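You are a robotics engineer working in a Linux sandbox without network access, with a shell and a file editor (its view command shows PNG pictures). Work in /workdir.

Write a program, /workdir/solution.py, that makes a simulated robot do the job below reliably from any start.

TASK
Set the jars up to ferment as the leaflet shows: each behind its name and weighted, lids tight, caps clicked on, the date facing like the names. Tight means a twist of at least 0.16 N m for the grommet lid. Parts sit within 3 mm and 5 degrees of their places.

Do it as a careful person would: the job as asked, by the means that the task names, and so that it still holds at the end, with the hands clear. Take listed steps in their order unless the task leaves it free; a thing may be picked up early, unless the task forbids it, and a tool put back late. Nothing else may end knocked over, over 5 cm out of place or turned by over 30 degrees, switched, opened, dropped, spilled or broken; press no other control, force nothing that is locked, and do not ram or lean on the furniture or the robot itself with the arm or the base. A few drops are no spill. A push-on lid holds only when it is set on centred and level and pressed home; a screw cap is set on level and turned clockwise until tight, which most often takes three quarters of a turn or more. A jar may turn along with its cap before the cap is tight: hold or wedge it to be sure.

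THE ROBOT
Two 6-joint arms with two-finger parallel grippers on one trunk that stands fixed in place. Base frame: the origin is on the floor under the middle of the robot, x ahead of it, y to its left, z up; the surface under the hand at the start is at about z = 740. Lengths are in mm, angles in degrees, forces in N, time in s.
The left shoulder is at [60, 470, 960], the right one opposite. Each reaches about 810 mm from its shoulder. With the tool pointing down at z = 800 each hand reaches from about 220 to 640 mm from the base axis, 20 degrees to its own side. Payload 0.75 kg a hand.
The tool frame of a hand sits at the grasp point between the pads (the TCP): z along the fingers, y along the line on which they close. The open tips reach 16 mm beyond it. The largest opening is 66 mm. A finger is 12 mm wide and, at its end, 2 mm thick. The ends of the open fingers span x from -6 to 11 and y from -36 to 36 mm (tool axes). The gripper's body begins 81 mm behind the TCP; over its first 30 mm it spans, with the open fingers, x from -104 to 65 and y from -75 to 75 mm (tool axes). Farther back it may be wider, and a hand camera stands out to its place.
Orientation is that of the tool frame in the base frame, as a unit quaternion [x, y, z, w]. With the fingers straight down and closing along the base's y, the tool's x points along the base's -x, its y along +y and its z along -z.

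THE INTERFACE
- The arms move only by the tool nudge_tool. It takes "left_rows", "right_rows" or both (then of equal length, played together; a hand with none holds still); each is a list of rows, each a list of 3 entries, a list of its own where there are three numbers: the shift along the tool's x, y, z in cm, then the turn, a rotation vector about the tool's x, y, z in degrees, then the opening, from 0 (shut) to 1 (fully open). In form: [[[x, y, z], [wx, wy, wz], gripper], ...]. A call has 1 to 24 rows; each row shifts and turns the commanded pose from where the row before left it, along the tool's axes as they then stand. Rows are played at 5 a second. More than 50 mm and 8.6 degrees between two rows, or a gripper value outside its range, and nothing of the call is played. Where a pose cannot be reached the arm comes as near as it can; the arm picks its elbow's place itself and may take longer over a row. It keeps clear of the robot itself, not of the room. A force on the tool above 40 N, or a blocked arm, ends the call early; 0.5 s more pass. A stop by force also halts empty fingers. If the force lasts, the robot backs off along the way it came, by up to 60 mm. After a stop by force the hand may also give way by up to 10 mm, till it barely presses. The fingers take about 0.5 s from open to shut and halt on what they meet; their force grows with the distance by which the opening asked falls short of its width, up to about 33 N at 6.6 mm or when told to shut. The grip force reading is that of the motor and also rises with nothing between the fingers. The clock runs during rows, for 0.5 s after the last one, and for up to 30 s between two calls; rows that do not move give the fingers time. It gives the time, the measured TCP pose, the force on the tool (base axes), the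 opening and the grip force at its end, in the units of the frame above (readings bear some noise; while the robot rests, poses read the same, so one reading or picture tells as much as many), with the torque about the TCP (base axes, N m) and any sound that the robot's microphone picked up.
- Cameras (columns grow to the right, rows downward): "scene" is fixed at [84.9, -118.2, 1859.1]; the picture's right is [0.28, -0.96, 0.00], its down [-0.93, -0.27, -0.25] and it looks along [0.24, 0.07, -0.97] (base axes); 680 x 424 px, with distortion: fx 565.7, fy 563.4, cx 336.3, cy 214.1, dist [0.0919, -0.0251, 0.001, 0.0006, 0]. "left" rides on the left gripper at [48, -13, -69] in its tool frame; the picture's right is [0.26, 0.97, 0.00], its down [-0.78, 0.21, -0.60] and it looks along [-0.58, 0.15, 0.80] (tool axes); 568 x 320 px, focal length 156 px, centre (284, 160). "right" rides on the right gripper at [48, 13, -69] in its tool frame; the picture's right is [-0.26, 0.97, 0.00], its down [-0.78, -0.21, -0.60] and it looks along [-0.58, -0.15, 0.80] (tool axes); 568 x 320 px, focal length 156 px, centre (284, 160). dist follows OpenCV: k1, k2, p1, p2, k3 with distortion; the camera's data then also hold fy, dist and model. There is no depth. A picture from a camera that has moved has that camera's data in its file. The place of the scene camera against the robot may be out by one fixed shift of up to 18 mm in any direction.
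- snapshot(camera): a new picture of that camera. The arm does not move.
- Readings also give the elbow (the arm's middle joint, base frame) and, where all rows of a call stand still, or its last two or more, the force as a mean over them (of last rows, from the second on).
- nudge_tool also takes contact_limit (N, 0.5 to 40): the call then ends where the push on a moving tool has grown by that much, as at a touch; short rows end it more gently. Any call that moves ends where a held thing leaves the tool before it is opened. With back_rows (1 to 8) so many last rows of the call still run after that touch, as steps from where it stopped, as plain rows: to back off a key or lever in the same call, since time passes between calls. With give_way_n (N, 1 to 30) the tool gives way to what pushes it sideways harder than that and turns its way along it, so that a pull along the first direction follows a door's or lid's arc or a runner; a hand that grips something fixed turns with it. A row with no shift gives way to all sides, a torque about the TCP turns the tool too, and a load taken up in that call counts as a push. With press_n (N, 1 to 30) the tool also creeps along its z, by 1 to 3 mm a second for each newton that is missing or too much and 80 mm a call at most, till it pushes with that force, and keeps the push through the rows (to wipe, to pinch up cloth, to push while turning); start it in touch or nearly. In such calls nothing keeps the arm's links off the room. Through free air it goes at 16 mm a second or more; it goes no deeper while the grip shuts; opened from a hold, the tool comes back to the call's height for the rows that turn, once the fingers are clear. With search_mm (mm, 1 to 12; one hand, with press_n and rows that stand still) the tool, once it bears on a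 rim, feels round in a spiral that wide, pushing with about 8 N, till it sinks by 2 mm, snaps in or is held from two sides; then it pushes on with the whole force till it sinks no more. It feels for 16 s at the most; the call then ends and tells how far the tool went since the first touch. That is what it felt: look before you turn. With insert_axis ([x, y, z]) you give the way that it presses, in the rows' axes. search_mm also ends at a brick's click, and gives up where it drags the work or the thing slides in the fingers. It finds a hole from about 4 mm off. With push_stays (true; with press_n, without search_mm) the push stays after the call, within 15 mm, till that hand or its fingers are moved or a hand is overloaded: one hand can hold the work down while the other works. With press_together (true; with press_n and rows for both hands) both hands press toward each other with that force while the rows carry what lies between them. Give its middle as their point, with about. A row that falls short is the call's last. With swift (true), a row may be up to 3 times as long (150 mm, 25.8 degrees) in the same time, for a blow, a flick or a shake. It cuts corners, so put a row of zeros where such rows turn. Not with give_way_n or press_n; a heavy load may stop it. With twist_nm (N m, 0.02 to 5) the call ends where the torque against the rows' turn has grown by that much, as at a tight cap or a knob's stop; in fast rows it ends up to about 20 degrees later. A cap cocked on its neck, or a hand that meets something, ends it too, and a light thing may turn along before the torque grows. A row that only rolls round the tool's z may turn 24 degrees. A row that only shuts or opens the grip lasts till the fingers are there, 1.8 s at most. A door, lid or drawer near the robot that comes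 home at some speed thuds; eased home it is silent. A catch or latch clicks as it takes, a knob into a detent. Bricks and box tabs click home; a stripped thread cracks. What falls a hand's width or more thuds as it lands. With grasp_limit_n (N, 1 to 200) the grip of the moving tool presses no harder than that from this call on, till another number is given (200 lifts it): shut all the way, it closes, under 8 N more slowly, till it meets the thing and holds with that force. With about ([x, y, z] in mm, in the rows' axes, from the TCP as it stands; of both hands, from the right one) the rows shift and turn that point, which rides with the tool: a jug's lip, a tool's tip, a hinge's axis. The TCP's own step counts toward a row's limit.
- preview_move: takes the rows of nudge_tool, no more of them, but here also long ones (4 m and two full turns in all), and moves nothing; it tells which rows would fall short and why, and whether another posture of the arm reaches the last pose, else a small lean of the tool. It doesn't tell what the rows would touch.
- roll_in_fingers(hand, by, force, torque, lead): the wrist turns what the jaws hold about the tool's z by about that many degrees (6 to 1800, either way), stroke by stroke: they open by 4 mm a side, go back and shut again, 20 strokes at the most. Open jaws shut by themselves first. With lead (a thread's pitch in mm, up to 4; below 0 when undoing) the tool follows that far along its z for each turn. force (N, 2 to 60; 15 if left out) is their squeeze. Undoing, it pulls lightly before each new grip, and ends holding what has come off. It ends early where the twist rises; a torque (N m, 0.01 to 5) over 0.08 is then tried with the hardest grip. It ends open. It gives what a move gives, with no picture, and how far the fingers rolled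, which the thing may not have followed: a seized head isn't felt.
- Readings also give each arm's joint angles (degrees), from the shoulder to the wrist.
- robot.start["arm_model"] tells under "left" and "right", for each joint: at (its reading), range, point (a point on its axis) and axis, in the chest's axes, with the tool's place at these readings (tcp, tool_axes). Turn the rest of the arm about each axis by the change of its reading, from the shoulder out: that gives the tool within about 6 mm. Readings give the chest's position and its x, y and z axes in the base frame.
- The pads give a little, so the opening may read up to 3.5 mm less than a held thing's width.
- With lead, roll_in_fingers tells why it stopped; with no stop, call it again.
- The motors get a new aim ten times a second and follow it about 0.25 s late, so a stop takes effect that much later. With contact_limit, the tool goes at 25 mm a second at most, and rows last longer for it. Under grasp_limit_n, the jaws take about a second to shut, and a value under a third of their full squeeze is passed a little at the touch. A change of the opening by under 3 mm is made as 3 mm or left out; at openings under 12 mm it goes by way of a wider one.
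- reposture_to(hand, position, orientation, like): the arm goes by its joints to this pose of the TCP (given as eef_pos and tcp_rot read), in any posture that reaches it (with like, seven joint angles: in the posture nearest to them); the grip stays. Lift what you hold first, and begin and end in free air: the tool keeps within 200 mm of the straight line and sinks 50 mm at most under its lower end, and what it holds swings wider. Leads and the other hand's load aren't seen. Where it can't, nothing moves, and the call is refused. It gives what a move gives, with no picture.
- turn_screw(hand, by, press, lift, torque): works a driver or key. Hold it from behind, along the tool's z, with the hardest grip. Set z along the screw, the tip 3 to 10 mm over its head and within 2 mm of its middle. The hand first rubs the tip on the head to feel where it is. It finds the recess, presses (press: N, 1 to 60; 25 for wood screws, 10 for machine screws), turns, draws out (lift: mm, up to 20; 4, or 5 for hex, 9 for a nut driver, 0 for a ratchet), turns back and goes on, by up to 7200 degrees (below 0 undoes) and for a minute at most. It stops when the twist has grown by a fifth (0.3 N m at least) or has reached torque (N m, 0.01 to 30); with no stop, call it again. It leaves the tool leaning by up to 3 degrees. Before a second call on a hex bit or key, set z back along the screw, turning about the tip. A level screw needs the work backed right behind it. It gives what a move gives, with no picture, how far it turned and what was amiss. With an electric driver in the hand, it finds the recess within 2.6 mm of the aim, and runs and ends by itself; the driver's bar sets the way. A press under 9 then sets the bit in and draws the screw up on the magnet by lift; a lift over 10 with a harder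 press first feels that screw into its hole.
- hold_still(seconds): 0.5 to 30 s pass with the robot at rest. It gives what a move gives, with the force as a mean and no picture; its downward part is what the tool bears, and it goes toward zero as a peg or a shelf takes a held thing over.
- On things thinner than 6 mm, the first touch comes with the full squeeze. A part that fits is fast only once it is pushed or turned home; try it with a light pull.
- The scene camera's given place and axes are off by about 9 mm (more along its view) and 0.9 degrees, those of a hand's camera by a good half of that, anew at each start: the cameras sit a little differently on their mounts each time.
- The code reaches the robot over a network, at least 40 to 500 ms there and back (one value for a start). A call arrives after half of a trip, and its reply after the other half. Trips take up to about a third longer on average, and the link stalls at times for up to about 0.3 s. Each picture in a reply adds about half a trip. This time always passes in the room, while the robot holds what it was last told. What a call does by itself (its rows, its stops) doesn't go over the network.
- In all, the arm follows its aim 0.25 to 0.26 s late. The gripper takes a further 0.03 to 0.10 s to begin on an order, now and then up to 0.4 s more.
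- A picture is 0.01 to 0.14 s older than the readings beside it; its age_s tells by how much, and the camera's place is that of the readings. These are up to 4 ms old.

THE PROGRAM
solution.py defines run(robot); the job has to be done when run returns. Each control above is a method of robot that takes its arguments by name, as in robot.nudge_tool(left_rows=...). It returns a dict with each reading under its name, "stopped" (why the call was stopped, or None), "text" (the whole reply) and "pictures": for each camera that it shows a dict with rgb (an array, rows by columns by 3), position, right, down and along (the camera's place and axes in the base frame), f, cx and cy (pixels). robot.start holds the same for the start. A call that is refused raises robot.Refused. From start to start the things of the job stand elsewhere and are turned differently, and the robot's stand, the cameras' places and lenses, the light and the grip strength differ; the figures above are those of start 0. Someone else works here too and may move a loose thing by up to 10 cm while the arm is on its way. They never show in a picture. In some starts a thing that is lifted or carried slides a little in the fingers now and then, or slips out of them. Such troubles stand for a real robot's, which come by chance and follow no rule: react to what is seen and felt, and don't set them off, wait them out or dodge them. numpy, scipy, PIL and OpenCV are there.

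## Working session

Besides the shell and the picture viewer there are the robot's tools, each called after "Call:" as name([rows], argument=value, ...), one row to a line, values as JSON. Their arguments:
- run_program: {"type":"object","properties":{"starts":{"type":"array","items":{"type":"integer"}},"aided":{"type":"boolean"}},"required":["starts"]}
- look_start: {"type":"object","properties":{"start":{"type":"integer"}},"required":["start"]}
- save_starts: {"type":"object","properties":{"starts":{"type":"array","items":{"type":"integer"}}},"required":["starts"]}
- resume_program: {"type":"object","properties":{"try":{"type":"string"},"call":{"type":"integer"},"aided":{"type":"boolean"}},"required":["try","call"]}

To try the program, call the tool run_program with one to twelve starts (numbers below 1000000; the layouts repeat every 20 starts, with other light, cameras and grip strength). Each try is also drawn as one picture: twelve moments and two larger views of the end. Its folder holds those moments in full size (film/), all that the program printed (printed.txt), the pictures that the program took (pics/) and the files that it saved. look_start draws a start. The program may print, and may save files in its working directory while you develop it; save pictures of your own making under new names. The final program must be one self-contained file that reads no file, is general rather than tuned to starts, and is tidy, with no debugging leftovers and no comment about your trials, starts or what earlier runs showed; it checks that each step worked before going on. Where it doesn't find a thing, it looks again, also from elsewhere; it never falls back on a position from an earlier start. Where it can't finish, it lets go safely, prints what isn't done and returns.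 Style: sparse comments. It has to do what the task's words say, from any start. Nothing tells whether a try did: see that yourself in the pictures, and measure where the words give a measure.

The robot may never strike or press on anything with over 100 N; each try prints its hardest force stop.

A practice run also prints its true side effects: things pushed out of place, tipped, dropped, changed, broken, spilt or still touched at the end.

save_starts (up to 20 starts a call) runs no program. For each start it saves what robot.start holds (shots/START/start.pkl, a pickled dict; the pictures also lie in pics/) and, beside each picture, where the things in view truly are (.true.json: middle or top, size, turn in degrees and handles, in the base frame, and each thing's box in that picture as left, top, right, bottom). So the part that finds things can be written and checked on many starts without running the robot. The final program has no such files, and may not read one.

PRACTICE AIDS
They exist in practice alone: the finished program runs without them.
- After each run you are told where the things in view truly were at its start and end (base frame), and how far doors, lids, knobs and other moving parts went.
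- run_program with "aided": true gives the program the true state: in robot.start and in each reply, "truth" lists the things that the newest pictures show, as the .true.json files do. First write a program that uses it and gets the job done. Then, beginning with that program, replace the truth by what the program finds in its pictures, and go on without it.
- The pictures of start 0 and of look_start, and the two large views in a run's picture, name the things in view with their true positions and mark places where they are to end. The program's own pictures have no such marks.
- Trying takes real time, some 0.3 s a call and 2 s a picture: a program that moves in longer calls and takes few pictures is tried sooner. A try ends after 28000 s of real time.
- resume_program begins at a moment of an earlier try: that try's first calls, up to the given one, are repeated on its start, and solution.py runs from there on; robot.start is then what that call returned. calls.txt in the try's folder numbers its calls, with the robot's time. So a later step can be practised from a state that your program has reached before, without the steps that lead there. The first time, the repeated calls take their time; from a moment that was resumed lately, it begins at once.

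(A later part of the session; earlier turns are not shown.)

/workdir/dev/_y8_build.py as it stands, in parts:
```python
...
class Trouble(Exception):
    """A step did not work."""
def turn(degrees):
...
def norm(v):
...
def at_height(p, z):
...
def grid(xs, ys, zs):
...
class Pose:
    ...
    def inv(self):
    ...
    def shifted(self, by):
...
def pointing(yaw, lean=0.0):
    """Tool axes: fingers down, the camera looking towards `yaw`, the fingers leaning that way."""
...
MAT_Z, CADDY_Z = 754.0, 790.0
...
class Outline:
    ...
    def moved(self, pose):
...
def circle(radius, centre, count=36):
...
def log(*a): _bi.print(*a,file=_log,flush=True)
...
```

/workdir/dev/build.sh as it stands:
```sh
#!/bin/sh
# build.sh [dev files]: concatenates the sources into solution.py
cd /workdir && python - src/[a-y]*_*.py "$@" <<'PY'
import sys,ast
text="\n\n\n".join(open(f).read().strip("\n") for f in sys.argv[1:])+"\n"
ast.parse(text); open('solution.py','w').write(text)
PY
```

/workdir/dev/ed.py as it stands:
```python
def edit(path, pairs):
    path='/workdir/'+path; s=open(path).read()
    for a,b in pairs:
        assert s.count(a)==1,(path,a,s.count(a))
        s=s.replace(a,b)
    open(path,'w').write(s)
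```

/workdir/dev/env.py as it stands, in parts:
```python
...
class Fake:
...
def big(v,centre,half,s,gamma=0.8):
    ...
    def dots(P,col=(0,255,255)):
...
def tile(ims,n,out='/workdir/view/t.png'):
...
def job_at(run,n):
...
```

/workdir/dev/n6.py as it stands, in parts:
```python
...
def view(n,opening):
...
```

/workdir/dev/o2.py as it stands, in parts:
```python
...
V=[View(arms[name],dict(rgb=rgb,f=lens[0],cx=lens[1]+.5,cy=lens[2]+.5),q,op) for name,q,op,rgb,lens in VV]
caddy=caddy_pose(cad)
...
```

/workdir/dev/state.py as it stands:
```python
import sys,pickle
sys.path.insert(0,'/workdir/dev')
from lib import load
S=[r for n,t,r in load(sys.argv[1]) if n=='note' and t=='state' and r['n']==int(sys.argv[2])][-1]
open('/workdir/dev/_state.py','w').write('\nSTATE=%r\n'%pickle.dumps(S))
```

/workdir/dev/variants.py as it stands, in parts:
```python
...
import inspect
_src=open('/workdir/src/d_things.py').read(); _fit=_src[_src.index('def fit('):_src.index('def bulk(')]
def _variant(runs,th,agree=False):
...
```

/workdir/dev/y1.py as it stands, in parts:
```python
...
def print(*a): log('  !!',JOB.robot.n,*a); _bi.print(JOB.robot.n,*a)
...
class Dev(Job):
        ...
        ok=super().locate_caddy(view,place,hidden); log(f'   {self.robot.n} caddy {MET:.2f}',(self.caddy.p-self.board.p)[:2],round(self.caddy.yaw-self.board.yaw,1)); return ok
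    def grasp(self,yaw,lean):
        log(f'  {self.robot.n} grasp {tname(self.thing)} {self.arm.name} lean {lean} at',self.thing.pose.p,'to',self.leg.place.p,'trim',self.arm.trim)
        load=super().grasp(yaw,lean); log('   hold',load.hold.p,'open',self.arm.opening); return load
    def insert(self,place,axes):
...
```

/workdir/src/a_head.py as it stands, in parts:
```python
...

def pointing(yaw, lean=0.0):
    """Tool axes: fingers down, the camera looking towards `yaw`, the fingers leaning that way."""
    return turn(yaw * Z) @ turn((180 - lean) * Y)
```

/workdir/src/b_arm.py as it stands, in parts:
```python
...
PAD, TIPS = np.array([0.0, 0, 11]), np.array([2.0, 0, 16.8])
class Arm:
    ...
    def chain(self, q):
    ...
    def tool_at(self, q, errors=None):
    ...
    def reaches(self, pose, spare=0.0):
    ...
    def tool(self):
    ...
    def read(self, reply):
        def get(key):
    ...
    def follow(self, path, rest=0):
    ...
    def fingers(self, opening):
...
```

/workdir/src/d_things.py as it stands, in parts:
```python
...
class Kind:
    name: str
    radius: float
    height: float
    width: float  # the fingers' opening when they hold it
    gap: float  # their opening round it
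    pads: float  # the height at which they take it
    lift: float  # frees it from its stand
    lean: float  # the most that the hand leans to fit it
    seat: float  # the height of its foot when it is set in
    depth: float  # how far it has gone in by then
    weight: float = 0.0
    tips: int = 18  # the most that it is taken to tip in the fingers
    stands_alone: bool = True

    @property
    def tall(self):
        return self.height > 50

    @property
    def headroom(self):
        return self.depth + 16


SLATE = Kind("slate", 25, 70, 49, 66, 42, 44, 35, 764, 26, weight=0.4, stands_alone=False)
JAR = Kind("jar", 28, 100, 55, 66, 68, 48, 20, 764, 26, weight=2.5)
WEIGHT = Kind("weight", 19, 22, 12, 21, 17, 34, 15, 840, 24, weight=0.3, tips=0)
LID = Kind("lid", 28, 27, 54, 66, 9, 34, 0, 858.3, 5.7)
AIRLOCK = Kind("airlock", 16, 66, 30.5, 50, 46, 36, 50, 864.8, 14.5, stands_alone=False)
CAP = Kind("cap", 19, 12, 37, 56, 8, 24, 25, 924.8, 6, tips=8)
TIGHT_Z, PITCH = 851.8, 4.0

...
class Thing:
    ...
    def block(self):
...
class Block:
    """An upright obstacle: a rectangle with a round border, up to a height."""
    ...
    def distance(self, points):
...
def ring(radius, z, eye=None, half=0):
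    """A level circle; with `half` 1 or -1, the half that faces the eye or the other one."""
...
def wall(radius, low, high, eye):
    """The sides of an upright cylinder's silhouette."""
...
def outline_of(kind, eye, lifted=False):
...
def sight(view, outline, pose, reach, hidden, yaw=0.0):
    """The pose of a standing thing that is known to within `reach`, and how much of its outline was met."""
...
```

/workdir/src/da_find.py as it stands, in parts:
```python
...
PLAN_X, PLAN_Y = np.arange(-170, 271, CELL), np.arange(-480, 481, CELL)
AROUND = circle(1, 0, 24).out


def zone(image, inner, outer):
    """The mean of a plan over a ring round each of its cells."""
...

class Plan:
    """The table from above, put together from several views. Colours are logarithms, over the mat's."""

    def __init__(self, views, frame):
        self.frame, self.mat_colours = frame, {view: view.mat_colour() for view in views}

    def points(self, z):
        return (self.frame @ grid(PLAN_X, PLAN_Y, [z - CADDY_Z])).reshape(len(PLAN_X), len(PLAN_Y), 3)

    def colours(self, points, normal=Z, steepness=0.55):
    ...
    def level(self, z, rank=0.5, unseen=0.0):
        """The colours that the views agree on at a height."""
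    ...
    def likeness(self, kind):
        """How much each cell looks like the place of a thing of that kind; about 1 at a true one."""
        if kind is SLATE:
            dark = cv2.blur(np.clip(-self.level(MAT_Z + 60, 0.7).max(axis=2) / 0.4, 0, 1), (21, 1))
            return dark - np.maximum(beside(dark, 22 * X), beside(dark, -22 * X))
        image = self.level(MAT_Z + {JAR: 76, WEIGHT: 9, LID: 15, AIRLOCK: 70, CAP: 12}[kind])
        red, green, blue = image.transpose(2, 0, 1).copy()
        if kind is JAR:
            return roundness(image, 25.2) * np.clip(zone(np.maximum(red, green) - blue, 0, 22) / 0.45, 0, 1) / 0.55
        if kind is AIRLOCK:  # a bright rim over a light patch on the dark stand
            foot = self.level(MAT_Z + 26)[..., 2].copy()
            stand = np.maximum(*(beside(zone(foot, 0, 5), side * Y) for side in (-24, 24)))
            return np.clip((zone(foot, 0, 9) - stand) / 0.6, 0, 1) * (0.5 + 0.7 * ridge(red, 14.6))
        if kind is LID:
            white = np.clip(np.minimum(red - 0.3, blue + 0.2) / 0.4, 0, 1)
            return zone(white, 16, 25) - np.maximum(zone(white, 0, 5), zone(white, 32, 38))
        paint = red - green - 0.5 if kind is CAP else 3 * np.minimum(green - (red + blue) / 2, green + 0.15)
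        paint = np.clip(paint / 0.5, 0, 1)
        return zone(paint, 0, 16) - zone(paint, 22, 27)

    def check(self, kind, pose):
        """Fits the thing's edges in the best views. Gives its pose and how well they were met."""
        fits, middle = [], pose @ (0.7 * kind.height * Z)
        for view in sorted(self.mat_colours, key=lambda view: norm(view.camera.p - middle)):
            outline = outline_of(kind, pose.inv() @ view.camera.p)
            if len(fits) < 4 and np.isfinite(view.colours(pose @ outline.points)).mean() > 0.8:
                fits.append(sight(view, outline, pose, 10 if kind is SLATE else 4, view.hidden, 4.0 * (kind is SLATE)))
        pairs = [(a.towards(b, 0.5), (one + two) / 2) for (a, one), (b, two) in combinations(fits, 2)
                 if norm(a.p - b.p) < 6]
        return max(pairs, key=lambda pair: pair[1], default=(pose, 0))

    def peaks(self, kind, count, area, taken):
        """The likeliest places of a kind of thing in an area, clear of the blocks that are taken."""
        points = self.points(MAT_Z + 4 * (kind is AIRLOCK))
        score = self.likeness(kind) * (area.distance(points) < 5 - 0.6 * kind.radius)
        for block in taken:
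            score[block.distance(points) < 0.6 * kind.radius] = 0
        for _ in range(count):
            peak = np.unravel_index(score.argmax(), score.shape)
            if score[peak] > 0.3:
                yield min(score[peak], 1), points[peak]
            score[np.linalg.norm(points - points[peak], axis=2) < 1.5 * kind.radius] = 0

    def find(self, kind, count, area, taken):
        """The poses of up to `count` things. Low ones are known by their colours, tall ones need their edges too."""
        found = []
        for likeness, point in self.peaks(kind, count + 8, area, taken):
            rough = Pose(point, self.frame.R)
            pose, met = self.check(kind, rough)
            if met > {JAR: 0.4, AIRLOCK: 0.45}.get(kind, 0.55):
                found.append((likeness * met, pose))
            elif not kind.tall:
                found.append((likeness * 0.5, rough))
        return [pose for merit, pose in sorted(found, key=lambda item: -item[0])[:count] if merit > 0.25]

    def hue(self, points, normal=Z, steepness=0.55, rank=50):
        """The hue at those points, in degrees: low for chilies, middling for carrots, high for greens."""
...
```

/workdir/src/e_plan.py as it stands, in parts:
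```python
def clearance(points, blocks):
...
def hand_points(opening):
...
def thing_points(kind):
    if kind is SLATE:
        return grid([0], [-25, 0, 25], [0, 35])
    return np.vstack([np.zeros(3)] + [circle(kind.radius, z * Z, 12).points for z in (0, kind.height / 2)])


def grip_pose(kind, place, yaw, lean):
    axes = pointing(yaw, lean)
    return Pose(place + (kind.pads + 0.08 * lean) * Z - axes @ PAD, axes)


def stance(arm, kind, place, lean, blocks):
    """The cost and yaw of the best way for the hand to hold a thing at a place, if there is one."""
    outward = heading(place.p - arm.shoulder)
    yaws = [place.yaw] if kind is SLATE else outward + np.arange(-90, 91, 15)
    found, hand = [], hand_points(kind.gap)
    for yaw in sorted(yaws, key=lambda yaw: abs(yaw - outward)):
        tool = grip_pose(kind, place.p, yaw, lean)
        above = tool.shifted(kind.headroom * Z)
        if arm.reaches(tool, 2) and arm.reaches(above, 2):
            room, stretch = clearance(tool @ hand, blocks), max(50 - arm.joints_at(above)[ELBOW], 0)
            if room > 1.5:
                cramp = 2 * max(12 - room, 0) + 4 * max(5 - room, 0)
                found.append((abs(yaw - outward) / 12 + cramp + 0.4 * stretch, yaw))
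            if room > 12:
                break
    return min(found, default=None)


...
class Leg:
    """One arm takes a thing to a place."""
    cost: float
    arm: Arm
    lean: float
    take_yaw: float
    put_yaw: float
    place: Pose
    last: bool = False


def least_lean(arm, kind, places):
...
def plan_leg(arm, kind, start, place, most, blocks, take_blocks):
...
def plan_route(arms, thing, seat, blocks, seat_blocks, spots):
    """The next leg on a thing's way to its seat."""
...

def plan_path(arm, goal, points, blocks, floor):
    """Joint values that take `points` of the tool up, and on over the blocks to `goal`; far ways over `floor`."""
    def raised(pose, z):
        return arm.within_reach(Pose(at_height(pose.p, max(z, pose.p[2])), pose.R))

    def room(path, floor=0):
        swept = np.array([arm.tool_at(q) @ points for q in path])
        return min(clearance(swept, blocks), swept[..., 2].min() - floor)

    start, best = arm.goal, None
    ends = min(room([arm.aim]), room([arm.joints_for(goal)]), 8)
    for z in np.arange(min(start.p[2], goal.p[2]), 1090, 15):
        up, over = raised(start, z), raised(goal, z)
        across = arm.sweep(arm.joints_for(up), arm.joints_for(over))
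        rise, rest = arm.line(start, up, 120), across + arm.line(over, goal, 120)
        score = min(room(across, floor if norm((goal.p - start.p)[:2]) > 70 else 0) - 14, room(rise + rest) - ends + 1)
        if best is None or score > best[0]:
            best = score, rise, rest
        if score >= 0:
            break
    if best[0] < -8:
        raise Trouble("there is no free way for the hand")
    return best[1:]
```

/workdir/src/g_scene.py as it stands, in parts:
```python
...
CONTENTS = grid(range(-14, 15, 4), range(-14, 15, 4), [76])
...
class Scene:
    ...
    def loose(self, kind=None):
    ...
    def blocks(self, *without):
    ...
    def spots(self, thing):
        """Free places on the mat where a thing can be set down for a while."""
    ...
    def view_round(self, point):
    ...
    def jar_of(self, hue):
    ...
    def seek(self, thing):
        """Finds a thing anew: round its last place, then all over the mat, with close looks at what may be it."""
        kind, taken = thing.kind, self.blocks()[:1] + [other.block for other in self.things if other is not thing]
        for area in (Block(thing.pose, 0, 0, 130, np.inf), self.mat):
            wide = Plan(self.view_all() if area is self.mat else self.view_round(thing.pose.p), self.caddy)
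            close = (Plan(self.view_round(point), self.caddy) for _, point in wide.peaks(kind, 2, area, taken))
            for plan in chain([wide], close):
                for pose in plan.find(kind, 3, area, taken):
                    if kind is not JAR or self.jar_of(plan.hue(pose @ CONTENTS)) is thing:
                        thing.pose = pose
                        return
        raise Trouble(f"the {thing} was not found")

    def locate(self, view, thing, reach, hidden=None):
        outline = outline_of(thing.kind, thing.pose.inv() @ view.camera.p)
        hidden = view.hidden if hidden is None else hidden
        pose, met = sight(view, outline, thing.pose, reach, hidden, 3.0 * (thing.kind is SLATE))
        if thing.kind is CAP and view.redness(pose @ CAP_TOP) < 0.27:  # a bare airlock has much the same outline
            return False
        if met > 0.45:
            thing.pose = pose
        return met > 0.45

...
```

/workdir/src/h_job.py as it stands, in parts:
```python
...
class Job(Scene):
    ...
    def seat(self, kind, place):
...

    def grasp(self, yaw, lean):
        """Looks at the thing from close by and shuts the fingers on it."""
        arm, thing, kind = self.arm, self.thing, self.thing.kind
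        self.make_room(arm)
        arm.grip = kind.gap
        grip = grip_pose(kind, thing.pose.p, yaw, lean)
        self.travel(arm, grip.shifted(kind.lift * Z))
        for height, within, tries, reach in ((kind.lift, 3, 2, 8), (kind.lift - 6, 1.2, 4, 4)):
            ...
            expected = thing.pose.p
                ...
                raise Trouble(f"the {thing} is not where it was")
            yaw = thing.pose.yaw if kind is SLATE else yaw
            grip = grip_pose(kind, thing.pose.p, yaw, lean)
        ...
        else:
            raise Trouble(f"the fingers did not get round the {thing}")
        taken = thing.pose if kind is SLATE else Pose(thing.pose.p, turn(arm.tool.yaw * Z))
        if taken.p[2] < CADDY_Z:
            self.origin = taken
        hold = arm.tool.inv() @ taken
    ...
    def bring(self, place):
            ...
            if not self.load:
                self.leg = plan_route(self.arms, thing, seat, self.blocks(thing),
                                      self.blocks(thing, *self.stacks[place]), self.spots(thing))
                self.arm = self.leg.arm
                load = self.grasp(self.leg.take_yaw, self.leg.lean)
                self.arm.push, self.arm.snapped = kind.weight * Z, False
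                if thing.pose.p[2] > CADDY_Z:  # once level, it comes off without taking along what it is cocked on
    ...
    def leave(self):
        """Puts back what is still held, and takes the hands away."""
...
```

```bash
cd /workdir && python - <<'E'
exec(open('/workdir/dev/ed.py').read())
edit('src/d_things.py',[
("""    stands_alone: bool = True

""","""    stands_alone: bool = True
    round: bool = True

"""),
("764, 26, weight=0.4, stands_alone=False)","764, 26, weight=0.4, stands_alone=False, round=False)"),
("""TIGHT_Z, PITCH""","""FALLEN = replace(AIRLOCK, height=32, pads=18, round=False)  # an airlock on its side, with its top towards x
LYING = Pose(np.array([-48.0, 0, 16]), turn(90 * Y))  # the airlock's own frame in that of a fallen one
TIGHT_Z, PITCH"""),
("""    if kind is AIRLOCK:
        cup = ring(15.8, 66.4) + ring(13.35""","""    if kind is FALLEN:
        eye = LYING.inv() @ eye
        cup = ring(15.8, 66.4, eye, 1) + ring(15.8, 22.7, eye, 1) + wall(15.75, 25, 64, eye)
        return (cup + wall(4.5, 1, 13, eye)).moved(LYING)
    if kind is AIRLOCK:
        cup = ring(15.8, 66.4) + ring(13.35"""),
])
edit('src/da_find.py',[
("""        image = self.level(MAT_Z + {JAR: 76, WEIGHT: 9, LID: 15, AIRLOCK: 70, CAP: 12}[kind])
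        red, green, blue = image.transpose(2, 0, 1).copy()
""","""        image = self.level(MAT_Z + {JAR: 76, WEIGHT: 9, LID: 15, AIRLOCK: 70, FALLEN: 16, CAP: 12}[kind])
        red, green, blue = image.transpose(2, 0, 1).copy()
        if kind is FALLEN:
            return zone(pallor(image), 0, 14) - zone(pallor(image), 28, 35)
"""),
("""class Plan:""","""def pallor(colours):
    return np.clip(np.minimum(colours[..., 0] - 0.1, colours[..., 2] + 0.1) / 0.3, 0, 1)


class Plan:"""),
("""    def check(self, kind, pose):""","""    def lying(self, middle):
        \"\"\"The pose of a fallen airlock, from the middle of its cup and the side on which its stem shows.\"\"\"
        poses = [Pose(middle, turn(yaw * Z)) @ Pose(3.5 * X) for yaw in range(0, 360, 4)]
        pale = pallor(self.colours(np.array([pose @ LYING @ STEM for pose in poses])))
        return poses[np.argmax(np.nansum(pale, axis=(0, 2)))]

    def check(self, kind, pose):"""),
("""                fits.append(sight(view, outline, pose, 10 if kind is SLATE else 4, view.hidden, 4.0 * (kind is SLATE)))""",
"""                fits.append(sight(view, outline, pose, 10 if kind is SLATE else 4, view.hidden, 4.0 * (not kind.round)))"""),
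("""            rough = Pose(point, self.frame.R)
""","""            rough = self.lying(point) if kind is FALLEN else Pose(point, self.frame.R)
"""),
("""AROUND = circle(1, 0, 24).out
""","""AROUND = circle(1, 0, 24).out
STEM = grid([0], [-4, 0, 4], range(2, 17, 2))
"""),
])
edit('src/e_plan.py',[
("""        return grid([0], [-25, 0, 25], [0, 35])
""","""        return grid([0], [-25, 0, 25], [0, 35])
    if kind is FALLEN:
        return LYING @ thing_points(AIRLOCK)
"""),
("yaws = [place.yaw] if kind is SLATE else outward + np.arange(-90, 91, 15)","yaws = outward + np.arange(-90, 91, 15) if kind.round else [place.yaw]"),
("""    last: bool = False
""","""    last: bool = False
    raising: float = 0  # how far the hand swings the thing up on the way
"""),
("""def plan_path(arm""","""def plan_raising(arms, airlock, seat, blocks, seat_blocks, spots):
    \"\"\"The next leg for a fallen airlock: a hand that takes it leaning back holds it upright once it leans forward.
    Where there is no room for that, it is first laid down elsewhere.\"\"\"
    puts = [(arm, lean, stance(arm, AIRLOCK, seat, lean, seat_blocks)) for arm, lean in product(arms, (50, 55))]
    wider = [replace(block, radius=block.radius + 15) for block in blocks]

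    def raisings(start):
        for arm, lean, put in puts:
            take = put and stance(arm, FALLEN, start, lean - 90, wider)
            if take:
                yield Leg(lean + take[0] + put[0], arm, lean, take[1], put[1], seat, True, 90)

    legs = list(raisings(airlock.pose))
    roomy = spots[np.all([block.distance(spots + Z) > 45 for block in wider], axis=0)][::7]
    for spot, yaw in product(sorted(roomy, key=lambda spot: norm(spot - airlock.pose.p)), range(0, 360, 30)):
        if legs:
            break
        place = Pose(spot, turn(yaw * Z))
        if any(leg.cost < leg.lean + 20 for leg in raisings(place)):
            legs += filter(None, (plan_leg(arm, FALLEN, airlock.pose, place, 35, blocks, blocks) for arm in arms))
    if not legs:
        raise Trouble("no arm can pick the airlock up")
    return min(legs, key=lambda leg: leg.cost)


def plan_path(arm"""),
])
edit('src/g_scene.py',[
("""        kind, taken = thing.kind, self.blocks()[:1] + [other.block for other in self.things if other is not thing]
        for area""","""        kinds = (AIRLOCK, FALLEN) if thing.kind in (AIRLOCK, FALLEN) else (thing.kind,)
        taken = self.blocks()[:1] + [other.block for other in self.things if other is not thing]
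        for area"""),
("""            close = (Plan(self.view_round(point), self.caddy) for _, point in wide.peaks(kind, 2, area, taken))
            for plan in chain([wide], close):
                for pose in plan.find(kind, 3, area, taken):
                    if kind is not JAR or self.jar_of(plan.hue(pose @ CONTENTS)) is thing:
                        thing.pose = pose
                        return
""","""            points = (point for kind in kinds for _, point in wide.peaks(kind, 2, area, taken))
            for plan in chain([wide], (Plan(self.view_round(point), self.caddy) for point in points)):
                for kind, pose in ((kind, pose) for kind in kinds for pose in plan.find(kind, 3, area, taken)):
                    if kind is not JAR or self.jar_of(plan.hue(pose @ CONTENTS)) is thing:
                        thing.kind, thing.pose = kind, pose
                        return
"""),
("reach, hidden, 3.0 * (thing.kind is SLATE))","reach, hidden, 3.0 * (not thing.kind.round))"),
])
edit('src/h_job.py',[
("yaw = thing.pose.yaw if kind is SLATE else yaw","yaw = yaw if kind.round else thing.pose.yaw"),
("""        taken = thing.pose if kind is SLATE else Pose(thing.pose.p, turn(arm.tool.yaw * Z))
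        if taken.p[2] < CADDY_Z:
""","""        taken = Pose(thing.pose.p, turn(arm.tool.yaw * Z)) if kind.round else thing.pose
        if taken.p[2] < CADDY_Z and kind is not FALLEN:
"""),
("""                self.leg = plan_route(self.arms, thing, seat, self.blocks(thing),
                                      self.blocks(thing, *self.stacks[place]), self.spots(thing))
                self.arm = self.leg.arm
                load = self.grasp(self.leg.take_yaw, self.leg.lean)
""","""                plan = plan_raising if kind is FALLEN else plan_route
                self.leg = plan(self.arms, thing, seat, self.blocks(thing), self.blocks(thing, *self.stacks[place]),
                                self.spots(thing))
                self.arm = self.leg.arm
                load = self.grasp(self.leg.take_yaw, self.leg.lean - self.leg.raising)
                if self.leg.raising:
                    thing.kind, load.hold = AIRLOCK, load.hold @ LYING
"""),
])
E
cat > dev/o3.py <<'E'
__name__='x'; exec(open('/workdir/dev/o2.py').read())
import time
mat=Block(caddy@Pose(50*X),158,418,0,np.inf); taken=[Block(caddy@Pose(8*X),52,150,0,790)]+[Block(Pose(np.array([461.,y,0])),0,0,16,800) for y in(-392,-462)]
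ims=[]
for a,b in((0,3),(3,11),(11,14),(14,22),(22,25),(33,36)):
    t=time.time(); P=Plan(V[a:b],caddy)
    for s,p in P.peaks(FALLEN,4,mat,taken):
        r=P.lying(p); f,met=P.check(FALLEN,r); print(a,round(s,2),r.p[:2],round(r.yaw),f.p[:2],round(f.yaw,1),round(met,2))
    F=P.find(FALLEN,3,mat,taken); print('  ',[(f.p.round(),round(f.yaw)) for f in F],round(time.time()-t,1))
    v=V[a+1 if b-a==3 else a+4]; im,dots=big(v,F[0].p+16*Z,26,4); dots(F[0]@outline_of(FALLEN,F[0].inv()@v.camera.p).points); ims.append(im)
tile(ims,6)
E
python dev/o3.py
```

```text
0 0.92 [ 426.94 -118.3 ] 108 [ 426.92 -117.16] 107.9 0.66
0 0.76 [292.54  94.68] 84 [292.54  94.68] 84.0 0
0 0.72 [239.05  63.73] 164 [235.16  58.3 ] 164.3 0.22
0 0.63 [292.1   53.72] -96 [292.1   53.72] -96.0 0
   [(array([ 427., -117.,  754.]), 108), (array([293.,  95., 754.]), 84), (array([239.,  64., 754.]), 164)] 0.6
3 0.81 [ 424.59 -104.4 ] 112 [ 421.25 -103.27] 112.5 0.39
3 0.8 [ 435.45 -138.82] -68 [ 432.77 -135.06] -66.7 0.48
3 0.58 [ 378.09 -180.93] 64 [ 378.09 -180.93] 64.0 0
3 0.55 [375.57   3.36] 80 [375.57   3.36] 80.0 0
   [(array([ 425., -104.,  754.]), 112), (array([ 435., -139.,  754.]), -68), (array([ 378., -181.,  754.]), 64)] 0.7
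11 0.91 [ 428.94 -118.29] 108 [ 427.24 -116.22] 107.3 0.71
11 0.68 [ 491.37 -516.02] -56 [ 491.37 -516.02] -56.0 0
11 0.66 [241.99  75.39] 132 [241.99  75.39] 132.0 0
11 0.66 [229.84 -38.83] 172 [229.84 -38.83] 172.0 0
   [(array([ 427., -116.,  754.]), 107), (array([ 491., -516.,  754.]), -56), (array([242.,  75., 754.]), 132)] 0.6
14 0.84 [ 429.12 -112.22] 104 [ 428.14 -115.53] 107.7 0.64
14 0.77 [ 437.93 -142.59] -60 [ 437.16 -138.31] -61.7 0.35
14 0.4 [419.17 -90.25] 100 [423.5  -94.34] 100.4 0.3
   [(array([ 428., -116.,  754.]), 108), (array([ 438., -143.,  754.]), -60)] 0.7
22 0.91 [ 429.17 -118.22] 104 [ 427.84 -116.97] 106.1 0.6
22 0.68 [ 284.72 -260.42] 136 [ 284.72 -260.42] 136.0 0
22 0.67 [238.49 -39.19] 144 [238.49 -39.19] 144.0 0
22 0.65 [306.5   74.06] 52 [306.5   74.06] 52.0 0
   [(array([ 428., -117.,  754.]), 106), (array([ 285., -260.,  754.]), 136), (array([238., -39., 754.]), 144)] 0.6
33 0.9 [ 428.94 -118.29] 108 [ 428.03 -116.87] 107.2 0.73
33 0.72 [250.66  92.87] 180 [250.66  92.87] 180.0 0
33 0.7 [242.98 118.66] 148 [242.98 118.66] 148.0 0
33 0.69 [ 281.28 -259.99] 124 [ 281.28 -259.99] 124.0 0
   [(array([ 428., -117.,  754.]), 107), (array([251.,  93., 754.]), 180), (array([243., 119., 754.]), 148)] 0.6
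```

View /workdir/view/t.png

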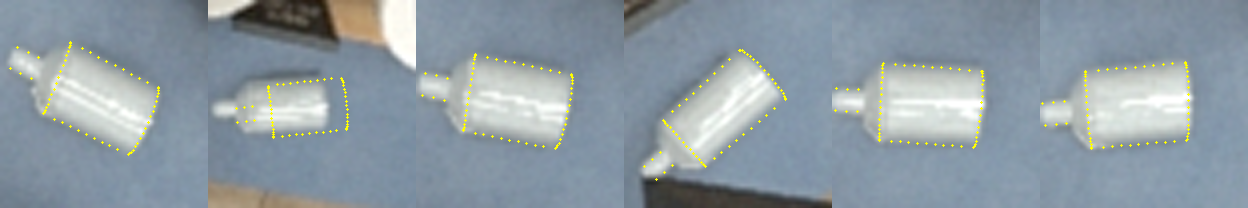

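```bash
cd /workdir && python - <<'E'
exec(open('/workdir/dev/ed.py').read())
edit('src/d_things.py',[("wall(4.5, 1, 13, eye)","wall(3.6, 1, 13, eye)")])
edit('src/da_find.py',[("            elif not kind.tall:\n","            elif kind in (WEIGHT, LID, CAP):\n"),
("Low ones are known by their colours, tall ones need their edges too.","Flat ones are known by their colours, others need their edges too.")])
E
cat > dev/o4.py <<'E'
exec(open('/workdir/dev/env.py').read())
import time,re
rng=np.random.default_rng(1)
for run in sys.argv[1:]:
    txt=open(f'/workdir/runs/{run}/log.txt').read()
    for n,place in re.findall(r'== (\d+) airlock (\d)',txt):
        place=int(place); job=job_at(run,int(n)); seat=job.seat(AIRLOCK,place)
        thing=min(job.loose(AIRLOCK),key=lambda t:norm(t.pose.p-seat.p)); home=thing.pose.p
        sb=job.blocks(thing,*job.stacks[place])
        puts=[f"{a.name[0]}{l}:{p[0]:.0f}" for a in job.arms for l in(50,55,60) for p in [stance(a,AIRLOCK,seat,l,sb)] if p]
        out=''; T=0
        while len(out)<24:
            p=at_height(home+rng.uniform()*(seat.p-home)+rng.normal(0,45,3),MAT_Z); pose=Pose(p,turn(rng.uniform(0,360)*Z))
            if job.mat.distance(p)>-10 or clearance(pose@thing_points(FALLEN),job.blocks(thing))<3 or min(b.distance(p+Z) for b in job.blocks(thing))<17: continue
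            thing.kind,thing.pose=FALLEN,pose; t=time.time()
            try: leg=plan_raising(job.arms,thing,seat,job.blocks(thing),sb,job.spots(thing)); out+='D' if leg.last else 'r'
            except Trouble: out+='-'
            T=max(T,time.time()-t)
        print(run[-3:],place,out,round(T,1),' '.join(puts),flush=True)
E
timeout 560 python dev/o4.py 053_start236 053_start233 053_start229
```

```text
236 0 r--rr-r-r-rr-rrr-rrrrrrr 7.6 l50:1 l55:1 l60:1 r50:1 r55:1 r60:1
236 1 rr-rrr-r-r-rr--rrrD-rrrr 4.9 l50:4 l55:4 l60:4 r50:1 r55:1 r60:1
236 2 Drr-DrrDr--D--rD---D--rr 2.4 r50:1 r55:1 r60:1
233 0 -r-------r--r------r-rr- 11.6 l50:1 l55:1 l60:1 r50:0 r55:0 r60:1
233 1 -r-rrr--r-rr--rr-r-DrDrr 10.4 l50:2 l55:2 l60:2 r50:1 r55:1 r60:1
233 2 rr-D-rD-rDD-r-rrrrr--Dr- 4.8 l50:2 l55:2 l60:2 r50:1 r55:1 r60:1
229 0 -r--rrrrrrrrDrrrrrrrrDr- 4.1 l50:0 l55:1 l60:1 r50:1 r55:1 r60:1
229 1 rrrrrr-rr-rrr--rr--r---r 4.5 l50:7 l55:3 l60:2 r50:1 r55:1 r60:1
229 2 rD------DD-rr-Dr--rrrrrr 2.2 r50:1 r55:1 r60:1
```

```bash
cd /workdir && cat > dev/o5.py <<'E'
exec(open('/workdir/dev/env.py').read())
import time,re
rng=np.random.default_rng(1); hand=hand_points(50)
for run in sys.argv[1:]:
    txt=open(f'/workdir/runs/{run}/log.txt').read(); C=[]
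    for n,place in re.findall(r'== (\d+) airlock (\d)',txt):
        place=int(place); job=job_at(run,int(n)); seat=job.seat(AIRLOCK,place)
        thing=min(job.loose(AIRLOCK),key=lambda t:norm(t.pose.p-seat.p)); home=thing.pose.p; B=job.blocks(thing); k=0
        while k<40:
            p=at_height(home+rng.uniform()*(seat.p-home)+rng.normal(0,45,3),MAT_Z); pose=Pose(p,turn(rng.uniform(0,360)*Z))
            if job.mat.distance(p)>-10 or clearance(pose@thing_points(FALLEN),B)<3 or min(b.distance(p+Z) for b in B)<17: continue
            k+=1
            def ok(flips,leans,rolls):
                for arm,f,l,r in product(job.arms,flips,leans,rolls):
                    ax=pose.R@turn(r*X)@pointing(f,l); t=Pose(p+17*Z-ax@PAD,ax)
                    if arm.reaches(t,2) and arm.reaches(t.shifted(36*Z),2) and clearance(t@hand,B)>1.5: return True
                return False
            L=range(-30,41,10)
            C.append([ok([0],[0,10,20,30],[0]),ok([0],L,[0]),ok([0,180],L,[0]),ok([0],L,[0,20,-20]),ok([0,180],L,[0,20,-20]),ok([0,180],L,[0,15,-15,30,-30])])
    print(run,np.mean(C,0))
E
timeout 560 python dev/o5.py 053_start236 053_start233 053_start229 053_start227 053_start222
```

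```text
053_start236 [0.65 0.68 0.71 0.79 0.81 0.82]
053_start233 [0.37 0.43 0.45 0.67 0.71 0.72]
053_start229 [0.53 0.59 0.65 0.78 0.82 0.84]
053_start227 [0.54 0.58 0.61 0.71 0.74 0.77]
053_start222 [0.63 0.7  0.72 0.78 0.81 0.83]
```

```bash
cd /workdir && python - <<'E'
exec(open('/workdir/dev/ed.py').read())
edit('src/a_head.py',[
('''def pointing(yaw, lean=0.0):
    """Tool axes: fingers down, the camera looking towards `yaw`, the fingers leaning that way."""
    return turn(yaw * Z) @ turn((180 - lean) * Y)''',
'''def pointing(yaw, lean=0.0, roll=0.0):
    """Tool axes: fingers down, the camera looking towards `yaw`, the fingers leaning that way and rolled aside."""
    return turn(yaw * Z) @ turn(roll * X) @ turn((180 - lean) * Y)''')])
edit('src/d_things.py',[
("FALLEN = replace(AIRLOCK, height=32, pads=18, round=False)  # an airlock on its side, with its top towards x",
 "FALLEN = replace(AIRLOCK, height=16, gap=44, pads=0.5, round=False)  # an airlock on its side; x runs along its axis"),
("LYING = Pose(np.array([-48.0, 0, 16]), turn(90 * Y))","LYING = Pose(-48 * X, turn(90 * Y))"),
])
edit('src/da_find.py',[("self.points(MAT_Z + 4 * (kind is AIRLOCK))","self.points(MAT_Z + {AIRLOCK: 4, FALLEN: 16}.get(kind, 0))")])
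s=open('src/e_plan.py').read()
a=s.index('def plan_raising'); b=s.index('def plan_path')
s=s[:a]+'''def plan_raising(arms, airlock, seat, blocks, seat_blocks, spots):
    """The next leg for a fallen airlock: a hand that takes it leaning back holds it upright once it leans forward.
    Where there is no room for that, it is first laid down elsewhere."""
    puts = [(arm, lean, stance(arm, AIRLOCK, seat, lean, seat_blocks)) for arm, lean in product(arms, (50, 55))]
    wider = [replace(block, radius=block.radius + 15) for block in blocks]

    def raisings(start):
        for arm, lean, put in puts:
            take = put and stance(arm, FALLEN, start, lean - 90, wider)
            if take:
                yield Leg(lean - 50 + take[0] + put[0], arm, lean, take[1], put[1], seat, last=True, raising=90)

    def turnings():
        roomy = spots[np.all([block.distance(spots + Z) > 45 for block in wider], axis=0)][::11] + FALLEN.radius * Z
        places = [Pose(spot, turn(yaw * Z)) for spot, yaw in product(roomy, range(0, 360, 30))]
        places = [(leg.cost + 0.04 * norm(at.p - airlock.pose.p), at) for at in places for leg in raisings(at)]
        places.sort(key=lambda place: place[0])
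        for arm, lean, roll in product(arms, range(-30, 41, 10), (0, 20, -20)):
            take = stance(arm, FALLEN, airlock.pose, lean, blocks, roll)
            for cost, place in places if take else ():
                put = stance(arm, FALLEN, place, lean, blocks)
                if put and put[0] < 10:
                    yield Leg(cost + take[0] + put[0] + (abs(lean) + abs(roll)) / 3, arm, lean, take[1], put[1], place,
                              roll=roll)
                    break

    legs = list(raisings(airlock.pose)) or list(turnings())
    if not legs:
        raise Trouble("no arm can pick the airlock up")
    return min(legs, key=lambda leg: leg.cost)


'''+s[b:]
open('src/e_plan.py','w').write(s)
edit('src/e_plan.py',[
("""def grip_pose(kind, place, yaw, lean):
    axes = pointing(yaw, lean)
    return Pose(place + (kind.pads + 0.08 * lean) * Z - axes @ PAD, axes)""",
"""def grip_pose(kind, place, yaw, lean, roll=0):
    axes = pointing(yaw, lean, roll)
    return Pose(place + (kind.pads + 0.08 * lean * (kind is not FALLEN)) * Z - axes @ PAD, axes)"""),
("def stance(arm, kind, place, lean, blocks):","def stance(arm, kind, place, lean, blocks, roll=0):"),
("tool = grip_pose(kind, place.p, yaw, lean)\n","tool = grip_pose(kind, place.p, yaw, lean, roll)\n"),
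("    raising: float = 0  # how far the hand swings the thing up on the way\n",
 "    raising: float = 0  # how far the hand swings a fallen airlock up on the way\n    roll: float = 0  # how far to the side it comes from for one\n"),
])
edit('src/h_job.py',[
("def grasp(self, yaw, lean):","def grasp(self, yaw, lean, roll=0):"),
("""        grip = grip_pose(kind, thing.pose.p, yaw, lean)
        self.travel""","""        grip = grip_pose(kind, thing.pose.p, yaw, lean, roll)
        self.travel"""),
("""            grip = grip_pose(kind, thing.pose.p, yaw, lean)
        leeway""","""            grip = grip_pose(kind, thing.pose.p, yaw, lean, roll)
        leeway"""),
("taken = Pose(thing.pose.p, turn(arm.tool.yaw * Z)) if kind.round else thing.pose",
 "taken = Pose(thing.pose.p, turn(arm.tool.yaw * Z) if kind.round else thing.pose.R @ turn(roll * X))"),
("self.leg.lean - self.leg.raising)","self.leg.lean - self.leg.raising, self.leg.roll)"),
])
edit('dev/y1.py',[("def grasp(self,yaw,lean):","def grasp(self,yaw,lean,roll=0):"),("super().grasp(yaw,lean)","super().grasp(yaw,lean,roll)"),("lean {lean} at","lean {lean} roll {roll} yaw {yaw:.0f} at")])
edit('dev/o4.py',[("rng.normal(0,45,3),MAT_Z)","rng.normal(0,45,3),MAT_Z+16)")])
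E
timeout 570 python dev/o4.py 053_start236 053_start233
```

```text
236 0 r-rrr-r-rrrr-rrr-rrrrrrr 3.2 l50:1 l55:1 l60:1 r50:1 r55:1 r60:1
236 1 rrrrrr-rrrrrD-rrrrD-rrrr 2.9 l50:4 l55:4 l60:4 r50:1 r55:1 r60:1
236 2 DrrrDrrDrr-DrrrDrr-Drrrr 1.1 r50:1 r55:1 r60:1
233 0 rr-rrrrr-rrrrr--r-rrrrr- 2.8 l50:1 l55:1 l60:1 r50:0 r55:0 r60:1
233 1 rrrrrrD-rrr---rr-r-DrDrr 2.8 l50:2 l55:2 l60:2 r50:1 r55:1 r60:1
233 2 rr-D-rD-rDDrr-rrrrDr-Dr- 2.9 l50:2 l55:2 l60:2 r50:1 r55:1 r60:1
```

```bash
cd /workdir && cat > dev/y13.py <<'E'
import time as _t
RNG=np.random.default_rng(int(_t.time())); DROPS={}
_travel,_vs,_fit_in=Dev.travel,Dev.vs,Dev.fit_in
def travel_(self,arm,goal):
    load=self.load
    if load and load.arm is arm and load.thing.kind is AIRLOCK and DROPS.get(load.thing,0)<NDROP and not self.leg.raising*(NDROP==1):
        DROPS[load.thing]=DROPS.get(load.thing,0)+1
        points=np.vstack([hand_points(arm.opening),load.hold@thing_points(AIRLOCK)])
        rise,rest=plan_path(arm,goal,points,self.blocks(load.thing),0)
        path=rise+rest; free=[k for k,q in enumerate(path) if self.blocks()[0].distance(at_height((arm.tool_at(q)@load.hold).p,0))>15]
        k=int(RNG.choice(free[len(free)//2:])); arm.follow(path[:k+1]); log('  DROP at',load.pose.p)
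        arm.fingers(40); arm.fingers(0); raise Trouble('slip')
    return _travel(self,arm,goal)
def vs_(self,thing,p):
    if thing.kind is not FALLEN: return _vs(self,thing,p)
    pose=self.load.pose if self.load else thing.pose; m=pose@LYING@(33*Z)
    T=[t for t in self.robot.last.get('truth') or [] if t['name']=='airlock']
    t=min(T,key=lambda t:norm(self.G@np.array(t['centre'])-m),default=None)
    return f"FALLEN yaw {pose.yaw:.0f} e-t {(m-self.G@np.array(t['centre']))@turn(pose.yaw*Z)} {t.get('turn')} {t.get('tilt')}" if t else ''
def fit_in_(self,kind,place):
    try: _fit_in(self,kind,place)
    except Trouble as t: log('GAVE UP',t); self.leave(); self.things.remove(self.thing)
Dev.travel,Dev.vs,Dev.fit_in=travel_,vs_,fit_in_
NDROP=1; LAST=3
E
grep -h "== .* airlock 0" runs/053_start2{36,33,29,27,22,25,24,35}/log.txt | tr '\n' ' '; n=$(grep "airlock 0" runs/053_start236/log.txt | cut -d' ' -f2); python dev/state.py 053_start236 $n && dev/build.sh dev/rec.py dev/y1.py dev/_state.py dev/y13.py
```

```text
== 593 airlock 0 == 605 airlock 0 == 629 airlock 0 == 534 airlock 0 == 558 airlock 0 == 479 airlock 0 == 557 airlock 0 == 646 airlock 0 
```

Call:
resume_program(try="053_start236", call=593, aided=true)

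```text
start 236: the program ran to its end; ended at 1917 s after 707 calls; force stops 1, the hardest at 42 N; side effects: none; picture: runs/055_start236/film.png
truly, at the start (base frame, mm): chili jar middle [435.0, 185.0, 804.0], turned -90.0 degrees; glass weight middle [290.0, 270.0, 765.0], turned -90.0 degrees; airlock middle [455.0, -320.0, 791.0], turned -90.0 degrees; mustard green jar middle [435.0, 95.0, 804.0], turned -90.0 degrees; glass weight middle [290.0, 190.0, 765.0], turned -90.0 degrees; airlock middle [455.0, -390.0, 791.0], turned -90.0 degrees; carrot jar middle [435.0, 275.0, 804.0], turned -90.0 degrees; glass weight middle [290.0, 110.0, 765.0], turned -90.0 degrees; airlock middle [455.0, -460.0, 791.0], turned -90.0 degrees; date slate middle [350.0, -355.0, 789.0], turned -90.0 degrees; grommet lid middle [463.0, -19.0, 767.0], turned -128.0 degrees; dust cap middle [255.0, -320.0, 760.0], turned -90.0 degrees; grommet lid middle [462.0, -149.0, 767.0], turned -54.0 degrees; dust cap middle [255.0, -395.0, 760.0], turned -90.0 degrees; grommet lid middle [448.0, -253.0, 767.0], turned -28.0 degrees; dust cap middle [258.0, -486.0, 760.0], turned 45.0 degrees
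truly, at the end (base frame, mm): chili jar middle [300.0, -2.0, 814.0], turned -129.0 degrees; glass weight middle [298.0, -4.0, 851.0], turned -127.0 degrees; airlock middle [864.0, 209.0, 756.0], turned -143.0 degrees; mustard green jar middle [299.0, -102.0, 814.0], turned -160.0 degrees; glass weight middle [298.0, -103.0, 851.0], turned -167.0 degrees; airlock middle [298.0, -202.0, 898.0], turned 111.0 degrees; carrot jar middle [297.0, -202.0, 814.0], turned -115.0 degrees; glass weight middle [298.0, -204.0, 851.0], turned 145.0 degrees; airlock middle [403.0, -375.0, 770.0], turned -16.0 degrees; date slate middle [343.0, -152.0, 799.0], turned -90.0 degrees; grommet lid middle [300.0, -2.0, 866.0], turned -141.0 degrees; dust cap middle [255.0, -320.0, 760.0], turned -90.0 degrees; grommet lid middle [299.0, -102.0, 866.0], turned -138.0 degrees; dust cap middle [255.0, -395.0, 760.0], turned -90.0 degrees; grommet lid middle [297.0, -202.0, 866.0], turned -131.0 degrees; dust cap middle [258.0, -486.0, 760.0], turned 45.0 degrees
606 slip.
671 the airlock was not found.
736 the airlock was not found.
801 the airlock was not found.
866 the airlock was not found.
931 the airlock was not found.
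996 the airlock was not found.
1061 the airlock was not found.
1075 slip.
1122 stopped in row 1 (right hand): the force on the tool passed its limit at 42 N (the readings are from after the stop); the commanded pose is now the measured one.
1167 stopped in row 7 (right hand): the held thing left the tool; the commanded pose is now the measured one.
1168 the right arm cannot get there.
1169 the right arm cannot get there.
1170 the right arm cannot get there.
1171 the right arm cannot get there.
1172 the right arm cannot get there.
1186 slip.
```

```bash
cd /workdir && cut -c1-170 runs/055_start236/log.txt | grep -v "hold \[" | head -90
```

```text
== 593 airlock 0
  593 grasp airlock right lean 0 roll 0 yaw 51 at [ 460.1 -317.5  758. ] to [301.7  -2.  864.8] trim [ 0.   0.2  1.1 -0.4 -0.3 -0.1]
   597 locate airlock 0.92 moved [ 0.3 -0.8] e-t [-0.4 -0.5  0. ] tilt 0
   599 locate airlock 0.94 moved [0.2 0. ] e-t [-0.2 -0.5  0. ] tilt 0
  DROP at [ 421.7 -120.1  863.2]
  !! 606 slip.
  SEEK 608 airlock [ 421.3 -120.   758. ]
  -> [ 421.3 -120.   758. ] e-t [-1.1 -0.8  4. ] tilt 1
  !! 671 the airlock was not found.
  SEEK 673 airlock [ 421.3 -120.   758. ]
  -> [ 421.3 -120.   758. ] e-t [-1.1 -0.8  4. ] tilt 1
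  !! 736 the airlock was not found.
  SEEK 738 airlock [ 421.3 -120.   758. ]
  -> [ 421.3 -120.   758. ] e-t [-1.1 -0.8  4. ] tilt 1
  !! 801 the airlock was not found.
  SEEK 803 airlock [ 421.3 -120.   758. ]
  -> [ 421.3 -120.   758. ] e-t [-1.1 -0.8  4. ] tilt 1
  !! 866 the airlock was not found.
  SEEK 868 airlock [ 421.3 -120.   758. ]
  -> [ 421.3 -120.   758. ] e-t [-1.1 -0.8  4. ] tilt 1
  !! 931 the airlock was not found.
  SEEK 933 airlock [ 421.3 -120.   758. ]
  -> [ 421.3 -120.   758. ] e-t [-1.1 -0.8  4. ] tilt 1
  !! 996 the airlock was not found.
  SEEK 998 airlock [ 421.3 -120.   758. ]
  -> [ 421.3 -120.   758. ] e-t [-1.1 -0.8  4. ] tilt 1
  !! 1061 the airlock was not found.
GAVE UP the airlock could not be fitted
== 1062 airlock 1
  1062 grasp airlock right lean 0 roll 0 yaw 57 at [ 461.4 -388.2  758. ] to [ 301.8 -101.7  864.8] trim [-0.1  0.2  0.1 -0.9  0.2 -0. ]
   1065 locate airlock 0.94 moved [ 0.3 -0.1] e-t [ 0.  -0.5  0. ] tilt 0
   1068 locate airlock 0.96 moved [-0.1  0.1] e-t [-0.  -0.4  0. ] tilt 0
  DROP at [ 435.8 -265.1  837.1]
  !! 1075 slip.
  SEEK 1077 airlock [ 437.4 -264.8  758. ]
  -> [ 479.1 -221.   770. ] FALLEN yaw 46 e-t [-0.8 -0.9  0. ] None 90
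  1086 grasp airlock right lean 0 roll -20 yaw 46 at [ 479.1 -221.   770. ] to [ 442.1 -174.   770. ] trim [-0.5  0.3  0.2 -0.8  0.7 -0.2]
   1090 locate airlock 0.96 moved [-1.1 -0.2] FALLEN yaw 46 e-t [-1.8 -0.1  0. ] None 90
   1092 locate airlock 0.87 moved [-0.4  0.3] FALLEN yaw 46 e-t [-1.9  0.3  0. ] None 90
   1100 held True shift [0.2 0.1 2. ] turn [-0.   0.4  0.2] FALLEN yaw 90 e-t [-1.8 -1.3  2.7] None 90 est 0.5
   let go at [0.1 0.3 1.5] F [-1.9 -1.1 10.3]
   1110 locate airlock 0.88 moved [-0.4  0.6] FALLEN yaw 90 e-t [-1.1  0.5  0. ] None 90
  1110 grasp airlock right lean -40 roll 0 yaw 90 at [ 441.6 -173.1  770. ] to [ 301.8 -101.7  864.8] trim [-0.3  0.4  0.9 -0.2  0.3 -0.5]
   1113 locate airlock 0.90 moved [0.5 0.4] FALLEN yaw 91 e-t [-0.7 -0.   0. ] None 90
   1115 locate airlock 0.80 moved [-0.   0.1] FALLEN yaw 91 e-t [-0.6 -0.1  0. ] None 90
  !! 1122 stopped in row 1 (right hand): the force on the tool passed its limit at 42 N (the readings are from after the stop); the commanded pose is now the measured one
  SEEK 1124 airlock [ 442.1 -172.6  770. ]
  -> [ 484.8 -178.4  770. ] FALLEN yaw 90 e-t [-0.9  0.3  0. ] None 90
  1133 grasp airlock right lean 0 roll -20 yaw 90 at [ 484.8 -178.4  770. ] to [ 442.1 -174.   770. ] trim [ 0.1  2.2  2.2  0.9 -2.   1.2]
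   1137 locate airlock 0.83 moved [-0.3 -0.8] FALLEN yaw 90 e-t [-1.8  0.8  0. ] None 90
   1139 locate airlock 0.81 moved [-0.5 -0.2] FALLEN yaw 89 e-t [-2.   1.4  0. ] None 90
   1147 held True shift [-0.7  0.3  2.7] turn [-0.  -0.3  0.9] FALLEN yaw 91 e-t [-2.4 -0.3  1.9] None 90 est 0.1
   let go at [-0.7  0.5  1.8] F [-3.1 -2.2  9.6]
   1157 locate airlock 0.88 moved [-2.2 -0.1] FALLEN yaw 90 e-t [-2.4 -0.1  0. ] None 90
  1157 grasp airlock right lean -35 roll 0 yaw 90 at [ 439.2 -173.4  770. ] to [ 301.8 -101.7  864.8] trim [-0.4  1.2  0.1  0.   0.5 -0. ]
   1160 locate airlock 0.92 moved [-0.1  0.6] FALLEN yaw 90 e-t [-1.8  0.1  0. ] None 90
   1162 locate airlock 0.90 moved [0.1 0. ] FALLEN yaw 91 e-t [-1.8 -0.1  0. ] None 90
  !! 1167 stopped in row 7 (right hand): the held thing left the tool; the commanded pose is now the measured one.
  !! 1168 the right arm cannot get there.
  !! 1169 the right arm cannot get there.
  !! 1170 the right arm cannot get there.
  !! 1171 the right arm cannot get there.
  !! 1172 the right arm cannot get there.
GAVE UP the airlock could not be fitted
== 1173 airlock 2
  1173 grasp airlock right lean 5 roll 0 yaw 2 at [ 462.3 -457.8  758. ] to [ 302.1 -200.6  864.8] trim [-0.3  1.2  0.1 -0.   0.4 -0.3]
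   1176 locate airlock 0.93 moved [ 0.3 -0.2] e-t [ 0.1 -0.2  0. ] tilt 0
   1179 locate airlock 0.95 moved [-0.1 -0.1] e-t [-0.  -0.3  0. ] tilt 0
  DROP at [ 420.5 -329.9  846.9]
  !! 1186 slip.
  SEEK 1188 airlock [ 420.6 -329.9  758. ]
  -> [ 440.1 -133.4  770. ] FALLEN yaw 83 e-t [-1.2 -0.6  0. ] None 90
  1241 grasp airlock right lean 0 roll 0 yaw 83 at [ 440.1 -133.4  770. ] to [ 367.8 -486.9  770. ] trim [ 0.1  1.   0.3 -0.9  0.3  0.4]
   1246 locate airlock 0.90 moved [-0.8 -0.7] FALLEN yaw 83 e-t [-2.  -0.1  0. ] None 90
   1248 locate airlock 0.87 moved [-0.3  0.1] FALLEN yaw 84 e-t [-1.9  0.1  0. ] None 90
   1258 held True shift [ 1.3 -0.   1.2] turn [-0.   4.  -0.4] FALLEN yaw -30 e-t [0.7 1.2 2. ] None 91 est 4.0
   let go at [1.4 1.3 1.1] F [-2.  -0.9 15.3]
   1268 locate airlock 0.79 moved [-1.  -2.6] FALLEN yaw -29 e-t [0.3 0.3 0. ] None 90
  1268 grasp airlock right lean -40 roll 0 yaw -29 at [ 368.3 -488.1  770. ] to [ 302.1 -200.6  864.8] trim [ 0.3  0.7  0.1 -0.9  0.4  0.4]
   1271 locate airlock 0.77 moved [-1.3  0.4] FALLEN yaw -29 e-t [-1. -0.  0.] None 90
   1273 locate airlock 0.88 moved [0. 0.] FALLEN yaw -29 e-t [-1.   0.1  0. ] None 90
   1282 held True shift [ 0.7 -0.6 -0. ] turn [-0.5 -1.  -0. ] e-t [ 0.5  1.2 -0.6] tilt 1 est 1.5
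   1282 locate lid 0.95 moved [-0.5  0.1] e-t [ 0.2  1.1 -0.7] tilt 0
    peck False [-0.   1.3 -1.1] F 6.2 push 0.0 aim [0.2 0. ] [0.6 0. ]
    peck True [-0.8  0.5 -3.7] F 0.6 push -1.5 aim [0.2 0. ] [0.4 0.4]
   1295 held True shift [ 0.1  0.4 -0. ] turn [ 0.4 -0.4  0. ] e-t [-0.5  0.4 -0.7] tilt 1 est 0.4
   1295 seated [ 0.4 -1.1 -0.4] F [0.5 2.7 4.7] e-t [-0.2  0.2 -0.6] tilt 1
   let go at [ 0.4 -1.1 -0.4] F [0.5 2.7 4.7]
   1299 locate airlock 0.72 moved [-1.3  0.5] e-t [-1.1  1.3 -0.2] tilt 0
DONE
```

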